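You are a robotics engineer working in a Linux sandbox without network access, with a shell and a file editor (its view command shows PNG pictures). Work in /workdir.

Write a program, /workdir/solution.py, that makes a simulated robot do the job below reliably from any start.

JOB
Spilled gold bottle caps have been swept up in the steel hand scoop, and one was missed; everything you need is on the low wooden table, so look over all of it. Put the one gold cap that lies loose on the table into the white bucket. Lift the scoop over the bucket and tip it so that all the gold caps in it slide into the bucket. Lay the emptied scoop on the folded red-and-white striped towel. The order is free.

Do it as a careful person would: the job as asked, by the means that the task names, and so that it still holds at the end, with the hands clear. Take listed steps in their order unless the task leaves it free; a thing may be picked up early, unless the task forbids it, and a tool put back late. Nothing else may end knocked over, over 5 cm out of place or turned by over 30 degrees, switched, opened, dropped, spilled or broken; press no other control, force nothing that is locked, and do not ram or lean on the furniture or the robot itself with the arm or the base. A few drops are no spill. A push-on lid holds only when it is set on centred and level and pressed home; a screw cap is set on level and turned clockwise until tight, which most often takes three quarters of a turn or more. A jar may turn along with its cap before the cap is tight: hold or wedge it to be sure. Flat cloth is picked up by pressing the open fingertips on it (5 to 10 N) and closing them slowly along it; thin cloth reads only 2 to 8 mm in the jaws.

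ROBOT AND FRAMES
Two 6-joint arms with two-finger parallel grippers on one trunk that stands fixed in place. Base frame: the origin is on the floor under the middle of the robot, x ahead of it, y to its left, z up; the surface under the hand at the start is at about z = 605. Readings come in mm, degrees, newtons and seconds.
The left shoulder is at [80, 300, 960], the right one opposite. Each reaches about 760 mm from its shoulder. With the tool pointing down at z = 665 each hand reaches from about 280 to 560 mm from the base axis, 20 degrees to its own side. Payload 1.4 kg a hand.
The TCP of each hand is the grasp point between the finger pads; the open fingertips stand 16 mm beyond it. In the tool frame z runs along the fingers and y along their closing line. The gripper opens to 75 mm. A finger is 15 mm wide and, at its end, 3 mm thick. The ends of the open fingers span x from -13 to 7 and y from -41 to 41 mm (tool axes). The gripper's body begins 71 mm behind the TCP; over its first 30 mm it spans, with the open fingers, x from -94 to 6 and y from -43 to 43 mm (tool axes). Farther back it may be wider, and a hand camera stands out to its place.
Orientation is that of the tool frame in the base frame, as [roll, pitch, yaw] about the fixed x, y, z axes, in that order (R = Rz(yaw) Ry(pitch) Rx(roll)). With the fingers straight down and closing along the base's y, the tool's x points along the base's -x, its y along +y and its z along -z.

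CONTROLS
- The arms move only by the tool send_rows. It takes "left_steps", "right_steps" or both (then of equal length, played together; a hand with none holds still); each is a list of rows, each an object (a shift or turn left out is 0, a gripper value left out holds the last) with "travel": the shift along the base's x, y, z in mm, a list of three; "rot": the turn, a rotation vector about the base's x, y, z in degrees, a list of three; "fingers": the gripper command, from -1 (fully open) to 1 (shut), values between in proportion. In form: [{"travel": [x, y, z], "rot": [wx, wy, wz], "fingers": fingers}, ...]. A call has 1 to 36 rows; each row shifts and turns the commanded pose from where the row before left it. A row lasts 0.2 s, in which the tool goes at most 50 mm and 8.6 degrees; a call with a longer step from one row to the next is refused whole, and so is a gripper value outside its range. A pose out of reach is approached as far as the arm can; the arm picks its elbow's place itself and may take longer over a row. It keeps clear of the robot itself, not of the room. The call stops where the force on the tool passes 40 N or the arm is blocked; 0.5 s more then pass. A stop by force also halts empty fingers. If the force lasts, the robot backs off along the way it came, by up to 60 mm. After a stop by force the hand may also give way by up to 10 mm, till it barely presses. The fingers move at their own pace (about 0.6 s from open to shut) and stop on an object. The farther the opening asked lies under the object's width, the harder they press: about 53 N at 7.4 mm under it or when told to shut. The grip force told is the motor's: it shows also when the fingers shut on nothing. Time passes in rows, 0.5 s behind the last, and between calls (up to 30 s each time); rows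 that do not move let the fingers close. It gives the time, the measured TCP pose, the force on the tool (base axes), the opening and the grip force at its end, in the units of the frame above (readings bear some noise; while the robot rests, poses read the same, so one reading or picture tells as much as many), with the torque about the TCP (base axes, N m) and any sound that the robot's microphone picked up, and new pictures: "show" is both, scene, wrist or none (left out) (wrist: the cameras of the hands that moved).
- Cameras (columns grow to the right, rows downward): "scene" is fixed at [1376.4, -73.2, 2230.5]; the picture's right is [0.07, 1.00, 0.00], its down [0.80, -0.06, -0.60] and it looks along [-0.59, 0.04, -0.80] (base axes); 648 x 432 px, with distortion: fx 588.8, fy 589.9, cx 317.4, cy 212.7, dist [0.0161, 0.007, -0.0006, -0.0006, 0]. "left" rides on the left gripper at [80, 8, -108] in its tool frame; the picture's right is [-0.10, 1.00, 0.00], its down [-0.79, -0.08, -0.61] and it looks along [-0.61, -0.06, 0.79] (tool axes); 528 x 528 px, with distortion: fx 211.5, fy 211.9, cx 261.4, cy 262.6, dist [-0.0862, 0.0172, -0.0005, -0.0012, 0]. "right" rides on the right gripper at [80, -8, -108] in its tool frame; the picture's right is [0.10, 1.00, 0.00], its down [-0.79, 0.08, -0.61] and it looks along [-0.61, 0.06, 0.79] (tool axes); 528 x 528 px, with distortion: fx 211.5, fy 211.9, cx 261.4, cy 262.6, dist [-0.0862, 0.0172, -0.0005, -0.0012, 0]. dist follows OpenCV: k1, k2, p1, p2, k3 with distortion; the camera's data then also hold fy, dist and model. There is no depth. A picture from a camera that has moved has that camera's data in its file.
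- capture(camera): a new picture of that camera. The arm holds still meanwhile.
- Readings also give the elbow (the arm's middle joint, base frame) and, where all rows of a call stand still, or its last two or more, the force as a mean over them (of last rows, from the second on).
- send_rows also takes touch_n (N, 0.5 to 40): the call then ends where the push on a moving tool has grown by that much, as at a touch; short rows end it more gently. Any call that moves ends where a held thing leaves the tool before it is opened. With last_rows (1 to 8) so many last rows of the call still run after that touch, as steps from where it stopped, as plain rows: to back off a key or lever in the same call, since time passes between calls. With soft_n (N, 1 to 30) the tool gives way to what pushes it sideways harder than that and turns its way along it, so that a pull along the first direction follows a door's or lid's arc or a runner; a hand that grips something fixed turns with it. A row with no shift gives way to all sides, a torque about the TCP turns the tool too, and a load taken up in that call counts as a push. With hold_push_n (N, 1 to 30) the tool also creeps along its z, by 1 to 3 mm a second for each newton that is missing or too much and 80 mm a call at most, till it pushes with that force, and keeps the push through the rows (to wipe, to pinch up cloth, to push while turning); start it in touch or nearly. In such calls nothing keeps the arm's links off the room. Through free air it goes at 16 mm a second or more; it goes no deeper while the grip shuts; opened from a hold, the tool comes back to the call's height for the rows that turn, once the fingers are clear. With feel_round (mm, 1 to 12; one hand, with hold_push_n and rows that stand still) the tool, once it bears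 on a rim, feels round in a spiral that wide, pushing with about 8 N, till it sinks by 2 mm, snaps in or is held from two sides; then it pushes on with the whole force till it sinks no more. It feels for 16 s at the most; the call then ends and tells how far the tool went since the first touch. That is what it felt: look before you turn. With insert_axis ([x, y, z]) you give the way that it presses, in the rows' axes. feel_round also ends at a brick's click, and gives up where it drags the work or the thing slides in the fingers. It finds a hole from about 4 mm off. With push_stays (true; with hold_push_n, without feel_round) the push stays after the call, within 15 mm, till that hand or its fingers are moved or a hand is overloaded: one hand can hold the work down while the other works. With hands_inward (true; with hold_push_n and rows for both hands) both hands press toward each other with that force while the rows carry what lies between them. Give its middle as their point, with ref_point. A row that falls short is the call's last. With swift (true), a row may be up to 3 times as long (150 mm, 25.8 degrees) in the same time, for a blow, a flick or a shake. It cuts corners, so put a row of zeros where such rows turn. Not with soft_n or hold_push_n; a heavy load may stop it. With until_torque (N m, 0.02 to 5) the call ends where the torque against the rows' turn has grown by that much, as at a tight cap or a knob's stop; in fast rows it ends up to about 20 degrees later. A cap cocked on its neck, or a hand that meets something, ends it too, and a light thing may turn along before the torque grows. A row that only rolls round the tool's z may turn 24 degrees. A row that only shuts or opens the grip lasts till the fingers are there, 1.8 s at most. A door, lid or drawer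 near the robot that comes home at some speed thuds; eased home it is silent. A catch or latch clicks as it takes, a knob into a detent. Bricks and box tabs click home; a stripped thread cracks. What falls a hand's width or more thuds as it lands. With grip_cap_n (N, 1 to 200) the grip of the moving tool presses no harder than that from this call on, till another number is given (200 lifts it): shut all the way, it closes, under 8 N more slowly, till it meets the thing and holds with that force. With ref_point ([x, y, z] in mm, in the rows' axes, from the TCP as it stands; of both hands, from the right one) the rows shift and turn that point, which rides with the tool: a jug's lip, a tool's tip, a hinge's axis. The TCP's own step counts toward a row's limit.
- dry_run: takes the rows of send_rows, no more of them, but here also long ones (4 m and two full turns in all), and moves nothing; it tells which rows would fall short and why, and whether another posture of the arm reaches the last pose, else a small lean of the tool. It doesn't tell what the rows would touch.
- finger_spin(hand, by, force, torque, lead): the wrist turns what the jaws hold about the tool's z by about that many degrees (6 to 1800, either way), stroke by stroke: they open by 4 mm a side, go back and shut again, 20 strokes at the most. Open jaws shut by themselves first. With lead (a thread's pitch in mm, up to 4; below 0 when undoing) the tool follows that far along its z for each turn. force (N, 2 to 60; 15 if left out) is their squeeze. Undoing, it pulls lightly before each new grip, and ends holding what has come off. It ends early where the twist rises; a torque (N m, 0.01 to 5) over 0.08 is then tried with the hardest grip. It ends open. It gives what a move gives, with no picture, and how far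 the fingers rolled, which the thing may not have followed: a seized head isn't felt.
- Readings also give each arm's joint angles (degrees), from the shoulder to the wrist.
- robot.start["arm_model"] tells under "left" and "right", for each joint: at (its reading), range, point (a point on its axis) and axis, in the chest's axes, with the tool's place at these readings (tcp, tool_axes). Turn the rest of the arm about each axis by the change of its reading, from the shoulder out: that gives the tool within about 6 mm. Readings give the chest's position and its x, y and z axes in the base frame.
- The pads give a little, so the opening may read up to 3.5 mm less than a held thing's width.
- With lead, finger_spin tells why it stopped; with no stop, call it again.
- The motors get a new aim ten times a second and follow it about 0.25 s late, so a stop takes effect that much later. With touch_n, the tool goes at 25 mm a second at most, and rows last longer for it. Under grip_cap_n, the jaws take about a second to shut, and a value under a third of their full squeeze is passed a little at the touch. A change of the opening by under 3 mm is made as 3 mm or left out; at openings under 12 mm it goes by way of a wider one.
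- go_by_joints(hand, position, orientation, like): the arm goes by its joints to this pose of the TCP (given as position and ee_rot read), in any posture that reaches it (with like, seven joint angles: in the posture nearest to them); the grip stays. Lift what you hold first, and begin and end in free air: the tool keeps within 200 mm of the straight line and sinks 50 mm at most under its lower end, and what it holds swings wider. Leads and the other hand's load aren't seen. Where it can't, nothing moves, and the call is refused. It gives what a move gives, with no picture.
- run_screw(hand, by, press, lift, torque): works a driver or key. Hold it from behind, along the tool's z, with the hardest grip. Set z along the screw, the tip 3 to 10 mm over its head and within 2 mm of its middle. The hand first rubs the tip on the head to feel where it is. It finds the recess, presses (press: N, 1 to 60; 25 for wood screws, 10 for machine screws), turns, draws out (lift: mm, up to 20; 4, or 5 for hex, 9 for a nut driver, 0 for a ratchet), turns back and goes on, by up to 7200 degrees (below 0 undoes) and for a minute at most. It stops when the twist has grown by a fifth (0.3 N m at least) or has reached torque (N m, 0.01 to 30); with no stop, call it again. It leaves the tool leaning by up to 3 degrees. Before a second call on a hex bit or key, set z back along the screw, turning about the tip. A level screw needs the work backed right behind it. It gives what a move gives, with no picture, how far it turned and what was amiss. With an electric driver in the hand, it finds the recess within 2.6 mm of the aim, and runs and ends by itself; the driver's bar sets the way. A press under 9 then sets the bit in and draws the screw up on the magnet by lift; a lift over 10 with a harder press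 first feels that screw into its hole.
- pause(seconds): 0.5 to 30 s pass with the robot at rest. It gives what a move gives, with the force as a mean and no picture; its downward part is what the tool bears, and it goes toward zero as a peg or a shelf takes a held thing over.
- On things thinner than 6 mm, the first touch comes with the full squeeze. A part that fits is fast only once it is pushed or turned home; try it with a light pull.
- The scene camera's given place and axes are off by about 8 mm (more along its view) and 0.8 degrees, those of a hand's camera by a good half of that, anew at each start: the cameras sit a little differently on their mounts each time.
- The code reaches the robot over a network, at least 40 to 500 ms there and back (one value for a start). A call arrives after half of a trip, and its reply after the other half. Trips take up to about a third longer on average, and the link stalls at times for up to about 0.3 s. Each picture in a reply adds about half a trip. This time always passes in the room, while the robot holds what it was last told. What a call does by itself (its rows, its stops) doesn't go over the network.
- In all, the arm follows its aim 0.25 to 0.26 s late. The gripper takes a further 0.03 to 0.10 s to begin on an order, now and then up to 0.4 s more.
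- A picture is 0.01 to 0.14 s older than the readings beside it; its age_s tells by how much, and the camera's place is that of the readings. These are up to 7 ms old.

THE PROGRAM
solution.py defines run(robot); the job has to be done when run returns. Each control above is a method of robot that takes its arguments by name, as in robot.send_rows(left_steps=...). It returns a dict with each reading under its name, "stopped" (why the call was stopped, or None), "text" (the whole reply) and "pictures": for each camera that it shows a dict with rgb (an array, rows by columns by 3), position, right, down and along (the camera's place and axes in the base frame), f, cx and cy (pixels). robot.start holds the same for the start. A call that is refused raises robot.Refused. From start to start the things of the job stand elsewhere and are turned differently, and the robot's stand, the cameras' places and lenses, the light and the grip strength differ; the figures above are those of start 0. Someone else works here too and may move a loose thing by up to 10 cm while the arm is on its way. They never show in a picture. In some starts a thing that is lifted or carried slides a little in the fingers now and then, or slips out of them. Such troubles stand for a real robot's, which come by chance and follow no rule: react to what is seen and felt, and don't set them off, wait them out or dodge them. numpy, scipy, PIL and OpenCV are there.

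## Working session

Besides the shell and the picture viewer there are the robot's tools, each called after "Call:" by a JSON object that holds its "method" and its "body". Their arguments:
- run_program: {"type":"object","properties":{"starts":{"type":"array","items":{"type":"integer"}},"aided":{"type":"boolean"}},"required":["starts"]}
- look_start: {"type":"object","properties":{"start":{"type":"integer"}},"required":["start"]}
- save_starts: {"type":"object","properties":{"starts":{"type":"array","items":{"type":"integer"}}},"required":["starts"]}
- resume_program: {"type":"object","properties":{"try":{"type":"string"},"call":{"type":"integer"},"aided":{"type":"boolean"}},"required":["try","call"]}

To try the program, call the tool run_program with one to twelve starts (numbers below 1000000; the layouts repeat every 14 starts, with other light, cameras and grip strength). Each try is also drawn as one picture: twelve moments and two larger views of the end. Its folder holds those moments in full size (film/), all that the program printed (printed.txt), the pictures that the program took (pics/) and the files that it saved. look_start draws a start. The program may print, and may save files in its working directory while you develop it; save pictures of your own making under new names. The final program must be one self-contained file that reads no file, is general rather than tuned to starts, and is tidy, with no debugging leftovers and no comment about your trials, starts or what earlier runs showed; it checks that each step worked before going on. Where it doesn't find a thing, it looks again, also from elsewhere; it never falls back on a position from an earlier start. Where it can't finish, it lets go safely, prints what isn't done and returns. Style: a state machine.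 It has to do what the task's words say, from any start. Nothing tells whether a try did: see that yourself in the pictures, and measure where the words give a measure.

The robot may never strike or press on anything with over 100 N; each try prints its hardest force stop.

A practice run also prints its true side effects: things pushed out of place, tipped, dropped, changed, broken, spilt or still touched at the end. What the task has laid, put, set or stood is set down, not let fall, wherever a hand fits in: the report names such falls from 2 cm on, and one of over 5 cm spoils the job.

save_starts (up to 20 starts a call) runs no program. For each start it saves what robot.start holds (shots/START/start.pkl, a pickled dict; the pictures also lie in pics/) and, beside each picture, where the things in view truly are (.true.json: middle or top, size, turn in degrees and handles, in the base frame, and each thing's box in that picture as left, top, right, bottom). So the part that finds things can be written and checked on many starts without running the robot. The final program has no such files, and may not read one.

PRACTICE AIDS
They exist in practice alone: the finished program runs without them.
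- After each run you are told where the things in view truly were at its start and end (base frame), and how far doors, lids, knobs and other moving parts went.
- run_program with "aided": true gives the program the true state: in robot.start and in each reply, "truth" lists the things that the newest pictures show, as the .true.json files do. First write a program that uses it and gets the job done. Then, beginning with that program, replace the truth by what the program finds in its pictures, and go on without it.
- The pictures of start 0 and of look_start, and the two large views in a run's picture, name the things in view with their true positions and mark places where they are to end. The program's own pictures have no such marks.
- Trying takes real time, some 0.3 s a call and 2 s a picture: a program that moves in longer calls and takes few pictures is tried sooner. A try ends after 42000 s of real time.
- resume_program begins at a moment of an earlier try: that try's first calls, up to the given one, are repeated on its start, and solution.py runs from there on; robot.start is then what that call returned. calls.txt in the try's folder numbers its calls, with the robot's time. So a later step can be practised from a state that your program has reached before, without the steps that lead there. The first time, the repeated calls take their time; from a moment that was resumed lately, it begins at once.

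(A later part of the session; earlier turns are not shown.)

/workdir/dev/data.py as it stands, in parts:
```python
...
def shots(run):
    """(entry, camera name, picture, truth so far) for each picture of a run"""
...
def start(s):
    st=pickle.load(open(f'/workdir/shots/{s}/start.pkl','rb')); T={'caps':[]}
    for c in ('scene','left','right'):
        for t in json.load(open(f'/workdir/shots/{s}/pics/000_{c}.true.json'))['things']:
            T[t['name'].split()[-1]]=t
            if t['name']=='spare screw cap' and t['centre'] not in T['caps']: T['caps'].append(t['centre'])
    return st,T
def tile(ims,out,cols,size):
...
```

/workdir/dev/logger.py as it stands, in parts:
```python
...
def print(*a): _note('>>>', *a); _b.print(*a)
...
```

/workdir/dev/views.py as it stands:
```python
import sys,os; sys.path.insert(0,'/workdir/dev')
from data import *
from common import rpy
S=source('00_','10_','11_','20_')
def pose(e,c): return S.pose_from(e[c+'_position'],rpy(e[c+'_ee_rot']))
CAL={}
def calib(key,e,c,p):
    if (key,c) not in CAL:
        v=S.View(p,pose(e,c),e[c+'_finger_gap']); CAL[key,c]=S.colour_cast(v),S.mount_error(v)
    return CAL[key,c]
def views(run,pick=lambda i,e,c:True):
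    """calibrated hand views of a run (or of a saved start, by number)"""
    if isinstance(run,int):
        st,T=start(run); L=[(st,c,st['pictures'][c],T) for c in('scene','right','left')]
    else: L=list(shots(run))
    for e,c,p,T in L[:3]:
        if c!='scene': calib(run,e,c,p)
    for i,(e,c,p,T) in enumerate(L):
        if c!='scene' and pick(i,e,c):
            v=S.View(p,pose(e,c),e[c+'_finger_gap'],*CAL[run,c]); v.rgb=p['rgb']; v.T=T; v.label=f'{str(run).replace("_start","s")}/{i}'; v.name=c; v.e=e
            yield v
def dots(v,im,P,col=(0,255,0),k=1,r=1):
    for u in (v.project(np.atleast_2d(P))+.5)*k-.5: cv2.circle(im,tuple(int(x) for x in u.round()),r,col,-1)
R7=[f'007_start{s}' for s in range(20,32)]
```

```bash
cd /workdir && grep -h "out of reach" runs/008_start*/trace.txt | cut -c1-900; dev/pr 008_start24 170 | sed -n '140,200p' | grep -v "lower n2"
```

```text
#35 t59.3 r put_cap n17 [626.8 -44.6 939.5 143.2 -12.4 -22.9] F[-4.8, -2.7, 0.5] g31.6/16.7  ["right hand out of reach, approached as far as the arm can: row 2 (row 2: the arm can't take that pose from this posture; short by 3.0 mm and 0.0 degrees)"]
#49 t91.8 r put_cap n18 [618.1 -43.6 933.2 143.2 -10.4 -21.4] F[-6.4, -3.5, -0.3] g31.3/17.6  ["right hand out of reach, approached as far as the arm can: row 2 (row 2: the arm can't take that pose from this posture; short by 5.0 mm and 0.0 degrees)"]
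#68 t119.8 r pour n17 [ 382.  -391.5 1039.5   60.7   44.3   -0.1] F[-3.3, 3.0, -3.8] g41.7/0.2  ['right hand out of reach, approached as far as the arm can: row 16 (row 16: joint 4 at its end (1 is at the shoulder); short by 6.0 mm and 3.0 degrees)']
#69 t120.9 r pour n4 [ 383.5 -390.6 1040.2   61.1   45.    -0.6] F[0.0, 0.1, 0.1] g41.7/0.2  ['right hand out of reach, approached as far as the arm can: row 2 (row 2: joint 4 at its end (1 is at the shoulder); short by 6.0 mm and 2.0 degrees)']
#86 t162.2 l pick_scoop>search>look_for>travel n13 [333.3 329.7 956.7 -0.3 4.5 -0.1] F[3.6, -0.6, 1] g75/0.2 
#87 capture left pic35 pick_scoop>search>look_for
 find_towel [438 114 3]
#88 t166.1 l pick_scoop>measure_bucket>travel n13 [484.5 31.3 952.8 -31.9 18.4 0.2] F[-9.1, 6.5, -3.3] g75/0 
#89 capture left pic36 pick_scoop>measure_bucket
 find_bucket [589.7 -46.7]
#90 t168.1 l pick_scoop>open n2 [484.6 31.1 953 -32.1 18.5 0 ] F[0.9, -0.9, 0.5] g62/0.1 
#91 t171.3 l pick_scoop>grasp>approach>travel n11 [595.9 258.7 937.6 2.9 23.7 -1.1] F[-12.5, 0.6, -4.3] g62/0 
#92 t173.8 l pick_scoop>grasp>approach n8 [612.6 260.7 771.2 3.1 18.1 0 ] F[-12.2, -0.1, 1.8] g62/0.1 
#93 capture left pic37 pick_scoop>grasp>approach
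 find_scoop (([567.3, 257.3, 630 ]), ([2.4, 0 , 0 ]))
#94 t177 l pick_scoop>grasp>approach n8 [612.4 259.6 669 3 17.5 0.1] F[-8.4, 0.8, 4.2] g62/0.1 
#95 capture left pic38 pick_scoop>grasp>approach
 find_scoop (([568.5, 260.8, 630 ]), ([1.4, 0 , 0 ]))
#96 t179.2 l pick_scoop>grasp>approach n3 [614.5 261.5 667 1.9 17.8 0.3] F[-12, 0.5, 3.3] g62/0 
#102 capture left pic39 pick_scoop>grasp
 find_scoop (([571.5, 264 , 630 ]), ([1., 0., 0]))
#103 t187.9 l pick_scoop>grasp>grip n3 [611.9 261.9 630 1.8 17.9 0.1] F[-5.1, 0.7, 2.3] g20.8/58.1 
#104 t192.3 l pour>retreat n18 [593.8 260.4 921.9 3.5 21.4 -0.4] F[11.9, -0.1, 0.3] g20.8/58.4 
#105 capture left pic40 pour>look_past_scoop
 truth {'scoop': ([532, 259, 912], 1, 4), 'caps': [[705, -97, 621], [532, 258, 908], [496, 257, 906]]}
 find_hold (([ 42.2, 2.6, -11.6]), ([-0.5, 1.3, -0 ]))
#106 t198.5 l pour>travel n16 [563.7 179.4 936.3 74.6 14.7 -15.8] F[-0.1, -0.7, -1.8] g20.8/58 
#107 capture left pic41 pour>look_past_scoop
 truth {'scoop': ([544, 119, 933], 71, 16), 'caps': [[705, -97, 621], [546, 118, 929], [535, 84, 929]]}
 find_hold (([ 43.5, 1.9, -10.9]), ([-1 , 0.7, -0 ]))
 find_bucket None
>>> POUR: the bucket is no longer there
#108 t204 l recover>search>look_for>travel n17 [337.5 329.3 956.3 0.5 5.2 -0.2] F[2.7, -0.5, -0.6] g20.8/57.9 
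#109 capture right pic42 recover>search>look_for
 truth {'scoop': ([275, 331, 963], -2, 12), 'caps': [[705, -97, 621], [274, 331, 959], [239, 331, 966]]}
 find_bucket None
#110 t208.4 r recover>search>look_for>travel n15 [441.8 -63.2 963.1 31.3 15.8 0 ] F[-7.4, -5.3, -4.2] g62/0.1 
#111 capture right pic43 recover>search>look_for
 truth {'caps': [[705, -97, 621], [274, 331, 958], [239, 331, 965]]}
 find_bucket None
#112 t211.3 r recover>search>look_for>travel n8 [ 332.7 -129.5 957.7 31.7 -4.9 0.1] F[4.8, 2.7, 1.1] g62/0 
#113 capture right pic44 recover>search>look_for
 truth {'scoop': ([275, 331, 962], -2, 11), 'caps': [[705, -97, 621], [274, 331, 958], [238, 331, 965]]}
 find_bucket None
#114 t215.5 r recover>search>look_for>travel n13 [ 498.3 -320.3 951.9 0 22.2 -0.2] F[-6.6, 1.5, -3] g62/0 
#115 capture right pic45 recover>search>look_for
 truth {'scoop': ([274, 331, 962], -2, 11), 'caps': [[705, -97, 621], [274, 331, 958], [238, 331, 964]]}
 find_bucket None
#116 t220.4 r recover>search>look_for>travel n17 [ 470.1 -350.8 944 74.3 0.5 -0.5] F[-9.3, 0, -2.7] g62/0 
#117 capture right pic46 recover>search>look_for
 truth {'caps': [[705, -97, 621], [274, 331, 957], [238, 331, 964]]}
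 find_bucket None
>>> RECOVER: the bucket is not to be seen
#118 t224.9 r recover>search>look_for>travel n16 [ 332.3 -329.5 959.1 0.3 4.7 0.5] F[3.8, -0.2, 0.7] g62/0.1 
#119 capture right pic47 recover>search>look_for
 truth {'scoop': ([274, 331, 961], -2, 11), 'caps': [[705, -97, 621], [274, 331, 957], [238, 331, 963]]}
 find_bucket None
#120 t229.3 r recover>search>look_for>travel n15 [440.3 -62.9 962.3 31.4 15.6 0.1] F[-9.6, -6.8, -4.6] g62/0.1 
#121 capture right pic48 recover>search>look_for
 truth {'scoop': ([274, 331, 961], -2, 10), 'caps': [[705, -97, 621], [273, 331, 956], [238, 331, 963]]}
```

```bash
cd /workdir && dev/pr 008_start31 170 | grep -v "lower n2" | sed -n '1,130p' | grep -v mount_error
```

```text
 truth {'bucket': ([511, -127, 737], -4, 0), 'scoop': ([450, 260, 626], 0, 0), 'towel': ([340, 120, 613], -90, 0), 'caps': [[365, -329, 613], [450, 258, 622], [414, 259, 
#1 t1.9 l survey>search>look_for>travel>retreat n4 [395.1 298.9 929 -0.5 -1.1 0.2] F[-4.7, -0.3, -3.1] g74.9/0.2 
#2 t3.6 l survey>search>look_for>travel n5 [330.8 329.3 960.6 0.1 4.7 0.2] F[5.2, -1.1, 3.1] g74.9/0.1 
#3 t5.2 r survey>search>look_for>travel>retreat n4 [ 395.9 -303.4 929.5 0 -1 -0.4] F[-0.6, 0.1, -2.2] g74.9/0.1 
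#4 t6.9 r survey>search>look_for>travel n5 [ 331.8 -330 958.6 -0.1 4.5 -0.1] F[4.4, 0.5, 1.4] g74.9/0.1 
#5 capture right pic3 survey>search>look_for
 find_bucket [ 510.8 -142.3]
#6 t10.2 r survey>measure_bucket>travel n9 [ 466.5 -159.6 951.2 19.1 18.1 0.1] F[-7, -3.5, -1.8] g74.9/0 
#7 capture right pic4 survey>measure_bucket
 find_bucket [ 512.6 -129.1]
#8 t13.5 r survey>look_for>travel n9 [ 333.9 -329.8 959.6 -0 4.9 -0.2] F[2.6, 1.4, 1.2] g74.9/0.1 
#9 capture left pic5 survey>look_for
 find_scoop (([459.6, 253.8, 630 ]), ([-0.1, 0 , 0 ]))
#10 capture right pic6 survey>look_for
 find_cap [ 367.2 -342.1 613 ]
#11 t16.5 r pick_cap>open n2 [ 333.1 -330.1 959.5 -0 4.7 -0.2] F[2.4, 0.8, -0.1] g62/0.1 
#12 t18.4 r pick_cap>grasp>approach>travel n4 [ 361.3 -354.5 936 -12 0.1 0.2] F[-7.1, 2.7, -1.6] g62/0.2 
#13 t20.7 r pick_cap>grasp>approach n8 [ 364.7 -349.4 763.6 -10.5 0.1 0.3] F[1.5, -1.8, 0.7] g62/0.1 
#14 capture right pic7 pick_cap>grasp>approach
 find_cap [ 365.9 -334.8 613 ]
#15 t23.6 r pick_cap>grasp>approach n8 [ 363.1 -335.8 659.8 -7.8 -0 0.1] F[-3.5, -0.1, 3.8] g62/0 
#16 capture right pic8 pick_cap>grasp>approach
 find_cap [ 365.1 -330.9 613 ]
#17 t25.3 r pick_cap>grasp>approach n3 [ 364.2 -331.8 659 -7.5 0.2 0.1] F[1.7, -0.5, -0.7] g62/0.1 
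#25 capture right pic9 pick_cap>grasp
 find_cap [ 364.4 -329.7 613 ]
#26 t37 r pick_cap>grasp>grip n3 [ 364.2 -332.4 620.2 -7.7 0.2 -0.7] F[0.1, 0.1, 1.6] g31.6/17.1 
#27 t40.4 r put_cap>retreat n13 [ 359.7 -354.4 929.7 -12.6 -1.3 0 ] F[-1.3, 0.2, -3.3] g31.6/16.9 
#28 t43.2 r put_cap>measure_bucket>travel n10 [ 469.8 -145.4 952.2 20.1 18.1 0.1] F[-7.2, -2.7, -2.5] g31.6/16.6 
#29 capture right pic10 put_cap>measure_bucket
 truth {'caps': [[471, -148, 943], [450, 258, 622], [414, 259, 621]]}
 find_bucket [ 512.2 -128.3]
#30 t49 r put_cap>travel n20 [ 544.7 -167.6 928.9 136.9 -23.3 -2.2] F[3.8, 2.8, 0.2] g31.6/17.1 
#31 capture right pic11 put_cap
 truth {'caps': [[548, -172, 916], [450, 258, 622], [414, 259, 621]]}
 find_bucket [ 518.2 -126.1]
#32 t53.8 r put_cap n18 [ 548.9 -160.9 665.5 137.7 -22.2 -1.7] F[-3.6, -2.4, 2.6] g31.6/16.8 
#39 t61.9 r put_cap>release>open n2 [ 551.6 -157.7 631 137.9 -22.1 -2.4] F[1.4, 0.8, 0.2] g41.7/0.1 
#40 t65.8 r put_cap>retreat n16 [ 550 -164.6 924.1 137.6 -23 -1.3] F[-0.8, 0, -1.7] g41.7/0.1 
#41 capture right pic12 put_cap
 truth {'bucket': ([513, -127, 737], -4, 0), 'caps': [[557, -170, 617], [450, 258, 622], [414, 259, 621]]}
 shows_gold True
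#42 t71.5 r survey>look_for>travel n22 [ 330.7 -330.2 959.6 0.7 4.5 -0.1] F[2.8, 0.1, 1.4] g41.7/0.1 
#43 capture left pic13 survey>look_for
 find_scoop (([459.2, 253.3, 630 ]), ([-0.1, 0 , 0 ]))
#44 capture right pic14 survey>look_for
 find_cap None
#45 capture left pic15 survey>look_for
 find_cap None
#46 capture left pic16 pick_scoop>search>look_for
 find_towel [327 111 -3]
#47 t77.8 l pick_scoop>measure_bucket>travel n15 [425 -42 953.3 -42.8 18.3 0 ] F[-9.1, 9.2, -4] g74.9/0 
#48 capture left pic17 pick_scoop>measure_bucket
 find_bucket [ 502.6 -124.1]
#49 t79.7 l pick_scoop>open n2 [425.4 -42.7 950.6 -42.8 18.4 0 ] F[2.8, -2.8, 2.2] g62/0 
#50 t82.8 l pick_scoop>grasp>approach>travel n12 [499.9 252.4 939.1 -0.5 5.5 0.1] F[-9, 0.5, -2.8] g62/0.1 
#51 t85.2 l pick_scoop>grasp>approach n8 [504.3 251.5 774.1 -0.5 5.8 0.1] F[-3.6, 0.8, 2.3] g62/0.1 
#52 capture left pic18 pick_scoop>grasp>approach
 find_scoop (([469 , 259.5, 630 ]), ([-0.1, 0 , 0 ]))
#53 t88.3 l pick_scoop>grasp>approach n8 [510.5 257.7 668.6 -0.2 5.1 0.2] F[-3, 0.5, 2.3] g62/0.1 
#54 capture left pic19 pick_scoop>grasp>approach
 find_scoop (([469.7, 262.2, 630 ]), ([-0.5, 0 , 0 ]))
#55 t90.5 l pick_scoop>grasp>approach n3 [511.1 259.9 668.3 -0.2 5.1 0.2] F[-9.9, -0.1, 3.5] g62/0.1 
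#61 capture left pic20 pick_scoop>grasp
 find_scoop (([469.8, 263.3, 630 ]), ([-1.5, 0 , 0 ]))
#62 t98.8 l pick_scoop>grasp>grip n3 [513.9 262.1 629.7 -0.6 5.3 0 ] F[-5.1, -1.4, 3.4] g21.1/58.4 
#63 t103.1 l pour>retreat n18 [502.8 255.1 929.3 -0.1 4.6 0 ] F[-3, 1.3, -3.2] g21.1/58.1 
#64 capture left pic21 pour>look_past_scoop
 truth {'scoop': ([443, 251, 905], 2, 16), 'caps': [[557, -170, 617], [441, 250, 900], [409, 248, 891]]}
 find_hold (([42.2, -1.2, 8.9]), ([ 3.1, -14.1, -0.4]))
#65 t109.6 l pour>travel n17 [504 74.5 933.9 77.7 -12.7 -16.1] F[2, -0.7, -0.9] g21.1/57.5 
#66 capture left pic22 pour>look_past_scoop
 truth {'scoop': ([496, 10, 930], 79, 25), 'caps': [[557, -170, 617], [498, 6, 927], [492, -26, 929]]}
 find_hold (([41.3, -2.6, 7.4]), ([ 3.3, -15.5, -0.4]))
 find_bucket [ 507.3 -124 ]
#67 t115.8 l pour n22 [451.3 -47.5 994.1 27.1 73.7 -16.3] F[2.7, -10.5, -0.6] g21.1/58.2 ['heard: thud, thud']
#68 t119.8 r pour n17 [ 382 -391.5 1039.5 60.7 44.3 -0.1] F[-3.3, 3, -3.8] g41.7/0.2 ['right hand out of reach, approached as far as the arm can: row 16 (row 16: joint 4 
#69 t120.9 r pour n4 [ 383.5 -390.6 1040.2 61.1 45 -0.6] F[0, 0.1, 0.1] g41.7/0.2 ['right hand out of reach, approached as far as the arm can: row 2 (row 2: joint 4 at it
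#70 capture right pic23 pour
 truth {'scoop': ([459, -71, 935], 98, 86), 'caps': [[557, -170, 617], [454, -180, 625], [476, -200, 617]]}
 shows_gold False
#71 capture left pic24 pour>look_past_scoop
 find_hold (([41.4, -1.1, 8.8]), ([ 2.4, -17.2, -0.4]))
#72 t127 l pour n19 [504.8 70.5 942 77.1 -12 -16 ] F[3.3, -1.6, -0.5] g21.1/58.6 
#73 t131.1 r lay_scoop>approach>travel n16 [ 333.8 -331.4 962.4 0.3 6.6 -0.1] F[0, -0.8, 2] g41.7/0.1 
#74 t134.1 l lay_scoop>approach>travel n10 [385.9 160.5 929 40.6 -11.6 0.6] F[2, -1.1, -2.6] g21.1/58.2 
#75 t136.7 l lay_scoop>approach n9 [386.6 160.7 743.8 40.7 -11.1 -0.3] F[1, -0.6, 2.3] g21.1/58.1 
#76 capture left pic25 lay_scoop>approach
 truth {'scoop': ([342, 115, 734], 42, 9)}
 find_hold (([41.5, -1.2, 7 ]), ([ 3 , -16.4, -0.4]))
 find_towel None
>>> LAY_SCOOP: the towel is no longer there
#77 t141 l recover>retreat n12 [383.3 162.6 925.1 40.6 -12.1 1.1] F[-5.4, 0.8, -5] g21.1/58.6 
#78 t143.9 l recover>search>look_for>travel n11 [332.1 329.4 958.6 0.1 4.9 0.3] F[4.3, -0.2, -0.6] g21.1/57.9 
#79 capture right pic26 recover>search>look_for
 truth {'scoop': ([272, 325, 933], 2, 17)}
 find_bucket [ 512.5 -144 ]
#80 t147.6 r recover>measure_bucket>travel n12 [ 470.3 -160.7 949.7 18.9 18.5 0.1] F[-5.2, -2.2, -1.1] g41.7/0.1 
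#81 capture right pic27 recover>measure_bucket
 find_bucket [ 514.7 -129.4]
#82 t151.3 r lay_scoop>search>look_for>travel n12 [ 334 -329.5 957.1 0.1 5.4 -0.3] F[2.6, 0.3, 0.5] g41.7/0 
#83 capture right pic28 lay_scoop>search>look_for
 find_towel [351 84 -3]
#84 t155 l lay_scoop>approach>travel n11 [408.8 138 934.3 39.7 -9.9 0 ] F[-5.9, 1.8, -3] g21.1/58.1 
#85 t157.5 l lay_scoop>approach n9 [411.7 136.4 745.3 39.8 -9.7 -0.2] F[-3.2, 0.7, 1.8] g21.1/58.2 
#86 capture left pic29 lay_scoop>approach
 truth {'scoop': ([367, 92, 733], 42, 9)}
 find_hold (([41.6, -1.4, 9.1]), ([ 2.2, -15.8, -0.3]))
 find_towel [336 111 1]
#87 t160.5 l lay_scoop>approach n4 [386.2 165.9 737.6 43.9 -10.1 0.9] F[5.5, -1.8, -4] g21.1/58.1 
#88 capture left pic30 lay_scoop>approach
 truth {'scoop': ([344, 117, 725], 46, 8)}
 find_hold (([41 , -1.4, 8.5]), ([ 2.1, -17.1, -0.3]))
 find_towel None
>>> LAY_SCOOP: the towel is no longer there
#89 t164.9 l recover>retreat n12 [389.2 166.4 926.7 44.2 -10.1 1 ] F[5.5, -2.1, -2] g21.1/58.1 
#90 t167.8 l recover>search>look_for>travel n11 [332.2 329.4 958 0.2 4.9 0.4] F[2.7, -0.6, -1.6] g21.1/58.2 
#91 capture right pic31 recover>search>look_for
 truth {'scoop': ([273, 325, 932], 2, 17)}
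 find_bucket [ 513.7 -144.5]
```

```bash
cd /workdir && cat > /tmp/a.py <<'E'
import sys; sys.path.insert(0,'dev')
from views import *
ims=[]
for run,ids in (('008_start24',(13,16,22,41,43,45)),('008_start4',(22,25,33)),('008_start31',(22,25,29))):
    for v in views(run,lambda i,e,c:i in ids):
        ims.append((v.label,v.rgb))
tile(ims,'/tmp/a.png',4,400)
E
python /tmp/a.py
```

```text
(no output)
```

View /tmp/a.png

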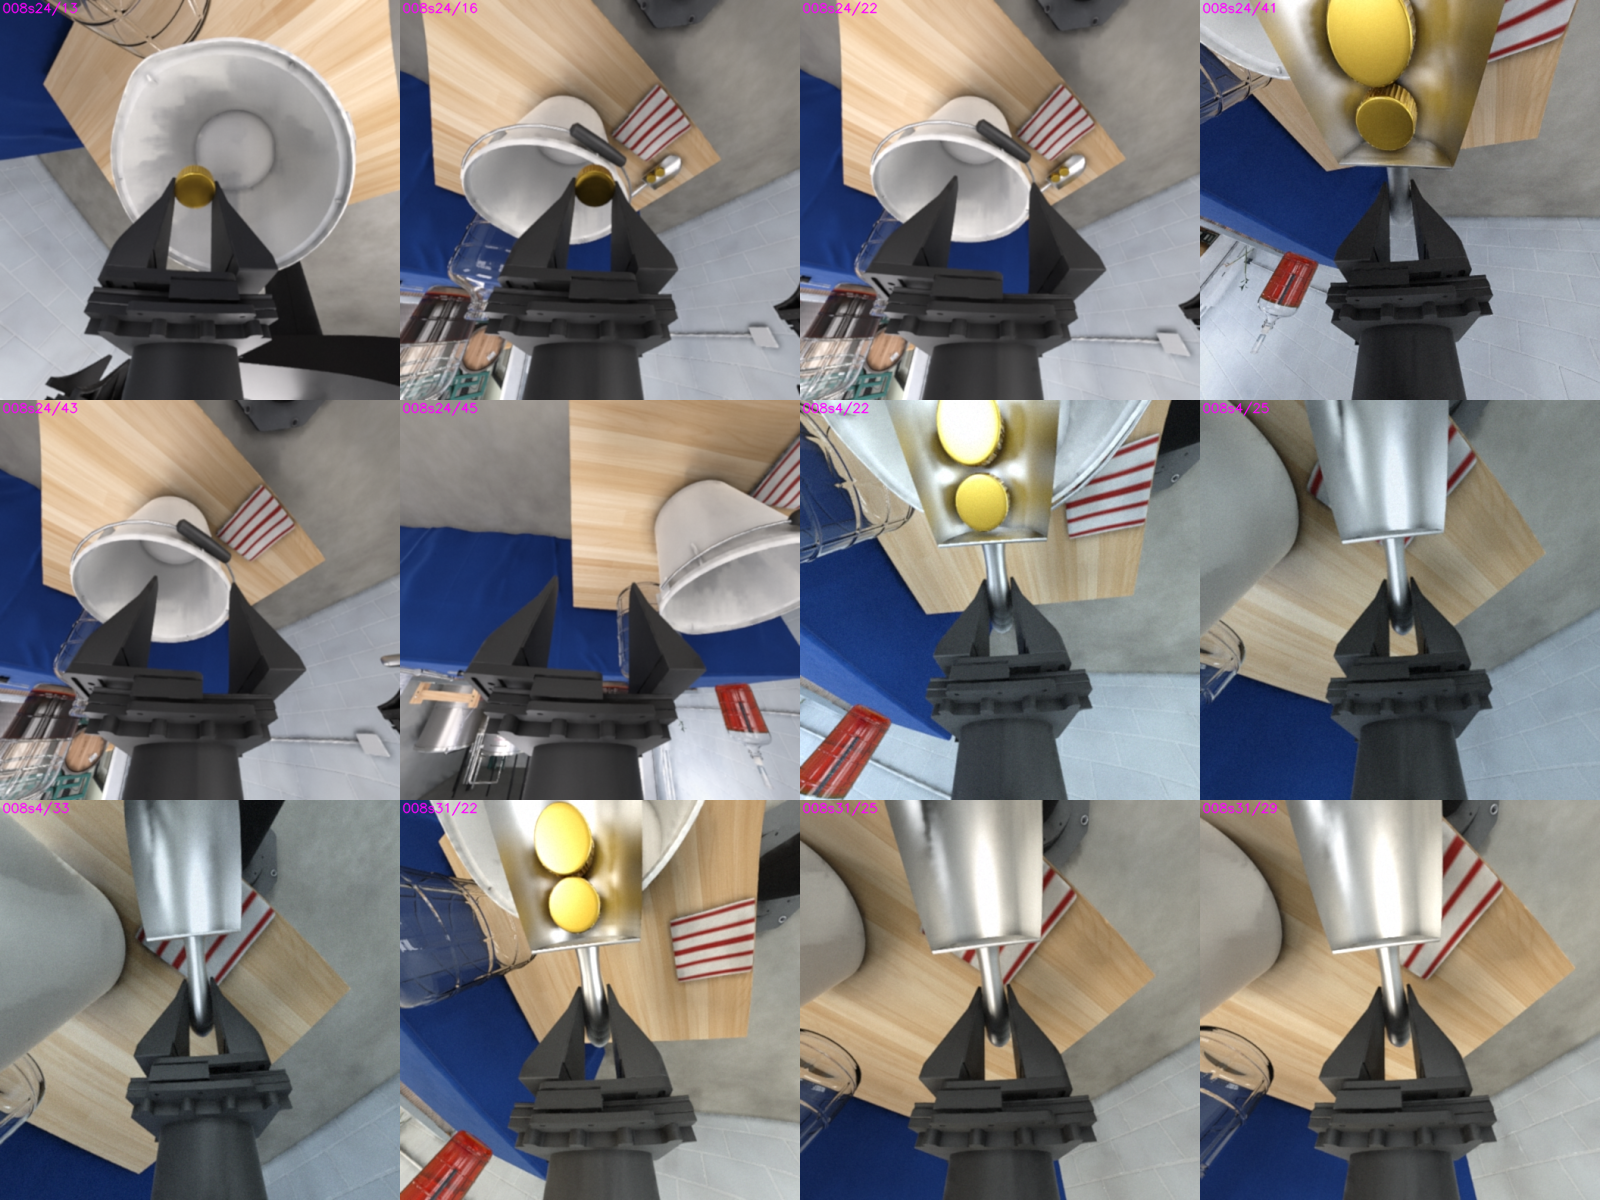

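```bash
cd /workdir && cat > /tmp/a.py <<'E'
import sys; sys.path.insert(0,'dev')
from views import *
ims=[]
for run,ids in (('008_start24',(11,12,13,14,16,18,19)),('008_start4',(9,10,11)),('008_start31',(10,11))):
    for v in views(run,lambda i,e,c:i in ids):
        ims.append((v.label+' t%.0f'%v.e['time'],v.rgb[170:330,180:340]))
tile(ims,'/tmp/a.png',6,240)
E
python /tmp/a.py; ls runs; ls runs/007_start24/pics | grep scene; ls runs/006*/pics | grep scene | head
```

```text
002_start8
003_start11
004_start4
005_start4
006_start4
007_start20
007_start21
007_start22
007_start23
007_start24
007_start25
007_start26
007_start27
007_start28
007_start29
007_start30
007_start31
008_start24
008_start31
008_start4
000_scene.json
000_scene.png
037_scene.json
037_scene.png
089_scene.json
089_scene.png
108_scene.json
108_scene.png
000_scene.json
000_scene.png
038_scene.json
038_scene.png
099_scene.json
099_scene.png
120_scene.json
120_scene.png
```

View /tmp/a.png

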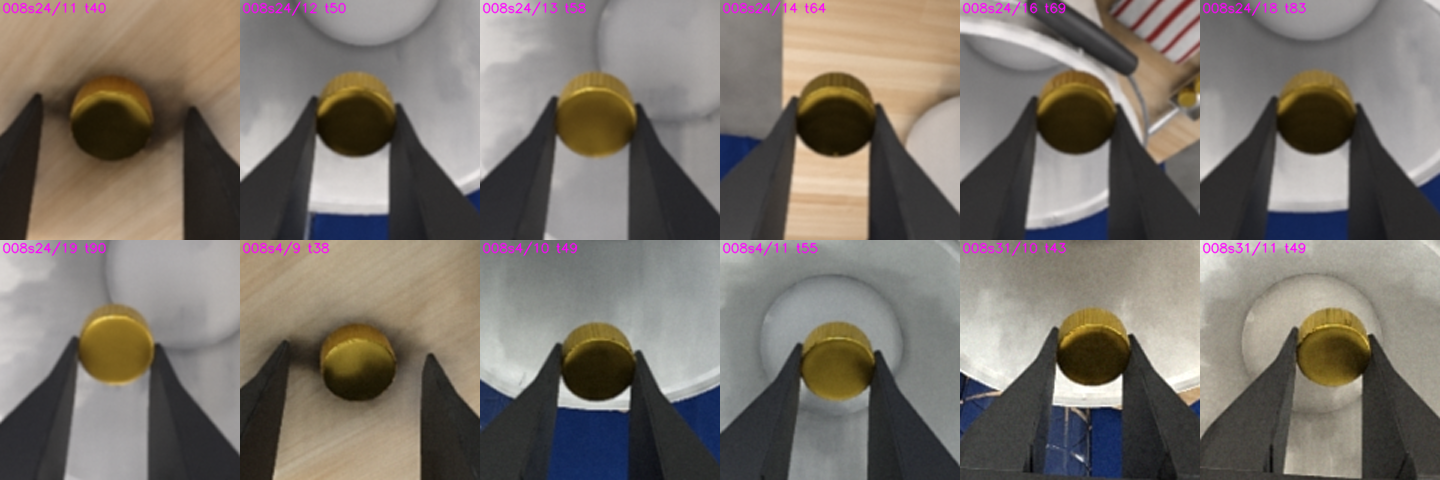

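```bash
cd /workdir && cat > /tmp/a.py <<'E'
import sys; sys.path.insert(0,'dev')
from views import *
ims=[]
for run in ('007_start24','007_start31','007_start22'):
    for i,(e,c,p,T) in enumerate(shots(run)):
        if c=='scene': ims.append((f'{run}/{i} '+e.get('tag',''),p['rgb'][60:330,200:470]))
tile(ims,'/tmp/a.png',4,400)
E
python /tmp/a.py
```

```text
(no output)
```

View /tmp/a.png

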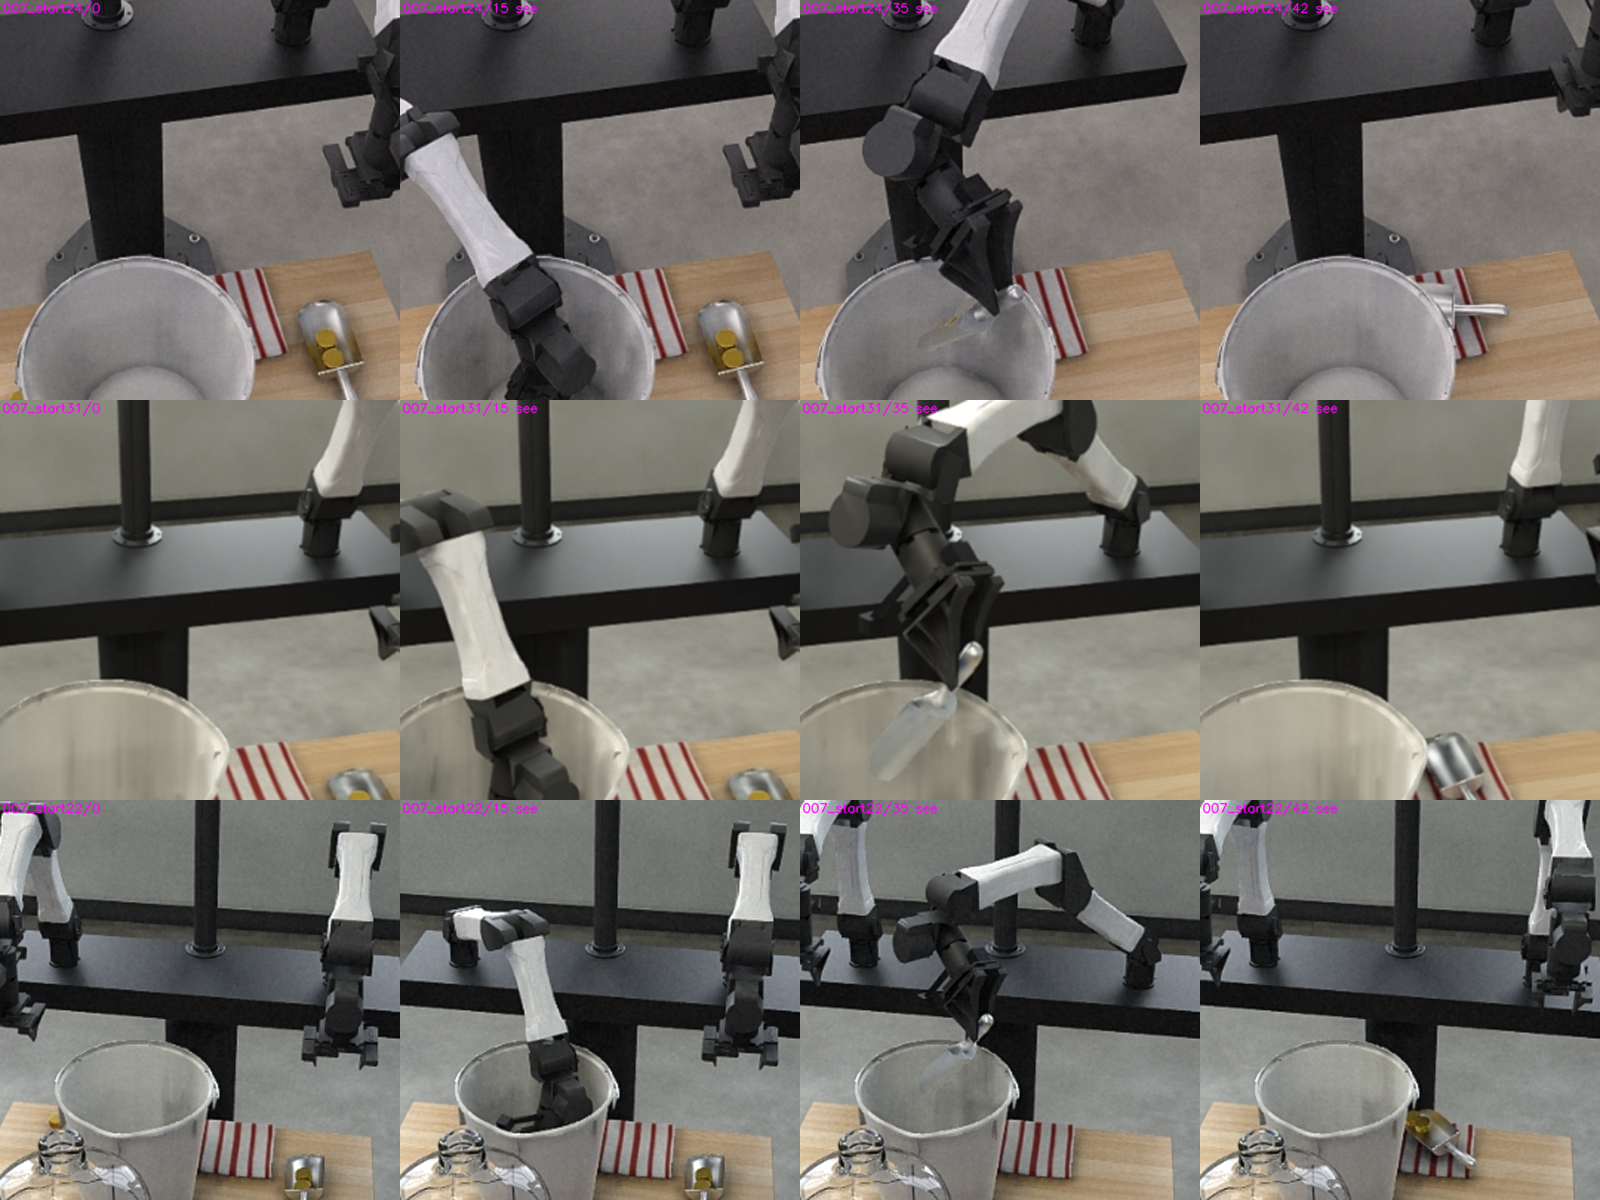

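Call:
{"method": "save_starts", "body": {"starts": [32,33,34,35,36,37,38,39,40,41,42,43,44,45,46,47,48,49,50,51]}}

```text
shots/32: start.pkl, pics/000_scene.true.json, pics/000_right.true.json, pics/000_left.true.json
shots/33: start.pkl, pics/000_scene.true.json, pics/000_right.true.json, pics/000_left.true.json
shots/34: start.pkl, pics/000_scene.true.json, pics/000_right.true.json, pics/000_left.true.json
shots/35: start.pkl, pics/000_scene.true.json, pics/000_right.true.json, pics/000_left.true.json
shots/36: start.pkl, pics/000_scene.true.json, pics/000_right.true.json, pics/000_left.true.json
shots/37: start.pkl, pics/000_scene.true.json, pics/000_right.true.json, pics/000_left.true.json
shots/38: start.pkl, pics/000_scene.true.json, pics/000_right.true.json, pics/000_left.true.json
shots/39: start.pkl, pics/000_scene.true.json, pics/000_right.true.json, pics/000_left.true.json
shots/40: start.pkl, pics/000_scene.true.json, pics/000_right.true.json, pics/000_left.true.json
shots/41: start.pkl, pics/000_scene.true.json, pics/000_right.true.json, pics/000_left.true.json
shots/42: start.pkl, pics/000_scene.true.json, pics/000_right.true.json, pics/000_left.true.json
shots/43: start.pkl, pics/000_scene.true.json, pics/000_right.true.json, pics/000_left.true.json
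shots/44: start.pkl, pics/000_scene.true.json, pics/000_right.true.json, pics/000_left.true.json
shots/45: start.pkl, pics/000_scene.true.json, pics/000_right.true.json, pics/000_left.true.json
shots/46: start.pkl, pics/000_scene.true.json, pics/000_right.true.json, pics/000_left.true.json
shots/47: start.pkl, pics/000_scene.true.json, pics/000_right.true.json, pics/000_left.true.json
shots/48: start.pkl, pics/000_scene.true.json, pics/000_right.true.json, pics/000_left.true.json
shots/49: start.pkl, pics/000_scene.true.json, pics/000_right.true.json, pics/000_left.true.json
shots/50: start.pkl, pics/000_scene.true.json, pics/000_right.true.json, pics/000_left.true.json
shots/51: start.pkl, pics/000_scene.true.json, pics/000_right.true.json, pics/000_left.true.json
```

```bash
cd /workdir && cat dev/t_find.py | head -60; python - <<'E'
import sys; sys.path.insert(0,'dev')
from data import *
for s in range(0,20):
    st,T=start(s); p=st['pictures']['scene']; print(s,np.round(p['position']),np.round(p['along'],2),round(p['f']),p['rgb'].shape,p.get('dist'),p.get('model'))
E
```

```text
import sys,time; sys.path.insert(0,'/workdir/dev')
from views import *
from multiprocessing import Pool
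def f(r):
    b=[];c_=[];fp=[]
    for v in views(r):
        i=v.label.split('/')[1]
        if v.pose[2]>850:
            x=S.find_bucket(v)
            if x is not None: b.append(f"{i}:{(x-v.T['bucket']['centre'][:2]).round(0)}")
        sc=np.array(v.T['scoop']['centre'])
        for x in S.find_caps(v,613):
            d=min((x-t for t in v.T['caps'] or [[0,0,0]]),key=np.linalg.norm)
            near=min(np.linalg.norm(v.project(x)-v.project(np.array(t,float))) for t in v.T['caps'] or [[0,0,0]])
            if int(i)<8 and v.name=='right' and x[1]<0: c_.append(f"{i}:{d[:2].round(0)}")
            elif near>30 and not(v.name=='left' and 21<int(i)<40): fp.append(f"{i}:{x[:2].round(0)}")
    return f"{r} {CAL[r,'left'][1].round(0)} B {' '.join(b)}\n   C {' '.join(c_)}   FP {' '.join(fp)}".replace('.','')
with Pool() as p:
    for x in p.map(f,R7): print(x)
0 [1376.  -73. 2230.] [-0.59  0.04 -0.8 ] 589 (432, 648, 3) [ 0.02  0.01 -0.   -0.    0.  ] radial
1 [1252.  -23. 1828.] [-0.7  -0.01 -0.71] 589 (432, 648, 3) [ 0.02  0.01 -0.   -0.    0.  ] radial
2 [-347.  865. 2140.] [ 0.42 -0.52 -0.75] 589 (432, 648, 3) [ 0.02  0.01 -0.   -0.    0.  ] radial
3 [-152.  438. 1497.] [ 0.62 -0.48 -0.61] 402 (432, 648, 3) [ 0.02  0.01 -0.   -0.    0.  ] radial
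4 [1354.  182. 1643.] [-0.79 -0.15 -0.59] 589 (432, 648, 3) [ 0.02  0.01 -0.   -0.    0.  ] radial
5 [-138. -758. 2260.] [ 0.34  0.44 -0.83] 589 (432, 648, 3) [ 0.02  0.01 -0.   -0.    0.  ] radial
6 [-203. -815. 2210.] [ 0.32  0.5  -0.81] 589 (432, 648, 3) [ 0.02  0.01 -0.   -0.    0.  ] radial
7 [1075.   70. 1460.] [-0.8  -0.03 -0.6 ] 454 (432, 648, 3) [ 0.02  0.01 -0.   -0.    0.  ] radial
8 [ 212.  940. 1706.] [ 0.15 -0.74 -0.65] 544 (432, 648, 3) [ 0.02  0.01 -0.   -0.    0.  ] radial
9 [  -8.  742. 1817.] [ 0.29 -0.64 -0.71] 573 (432, 648, 3) [ 0.02  0.01 -0.   -0.    0.  ] radial
10 [1794.   37. 1851.] [-0.82 -0.01 -0.58] 589 (432, 648, 3) [ 0.02  0.01 -0.   -0.    0.  ] radial
11 [ 971. -208. 1558.] [-0.63  0.23 -0.74] 456 (432, 648, 3) [ 0.02  0.01 -0.   -0.    0.  ] radial
12 [1331.   16. 1788.] [-0.73 -0.02 -0.69] 589 (432, 648, 3) [ 0.02  0.01 -0.   -0.    0.  ] radial
13 [ 888.  317. 1606.] [-0.53 -0.38 -0.76] 423 (432, 648, 3) [ 0.02  0.01 -0.   -0.    0.  ] radial
14 [1049.  -69. 1517.] [-0.74  0.09 -0.67] 474 (432, 648, 3) [ 0.02  0.01 -0.   -0.    0.  ] radial
15 [1243.  176. 1813.] [-0.68 -0.18 -0.71] 589 (432, 648, 3) [ 0.02  0.01 -0.   -0.    0.  ] radial
16 [1337.   30. 1695.] [-0.78  0.01 -0.62] 589 (432, 648, 3) [ 0.02  0.01 -0.   -0.    0.  ] radial
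17 [ 479. -554. 1659.] [-0.16  0.48 -0.87] 533 (432, 648, 3) [ 0.02  0.01 -0.   -0.    0.  ] radial
18 [ 994.  155. 1534.] [-0.7  -0.18 -0.69] 429 (432, 648, 3) [ 0.02  0.01 -0.   -0.    0.  ] radial
19 [ 237.  734. 1898.] [ 0.13 -0.58 -0.8 ] 586 (432, 648, 3) [ 0.02  0.01 -0.   -0.    0.  ] radial
```

```bash
cd /workdir && cat > /tmp/a.py <<'E'
import sys; sys.path.insert(0,'dev')
from views import *
ims=[]
for run,ids in (('008_start4',(23,35,3)),('008_start31',(23,)),('008_start24',(3,4))):
    for v in views(run,lambda i,e,c:i in ids):
        ims.append((v.label,v.rgb))
tile(ims,'/tmp/a.png',3,440)
E
python /tmp/a.py
```

```text
(no output)
```

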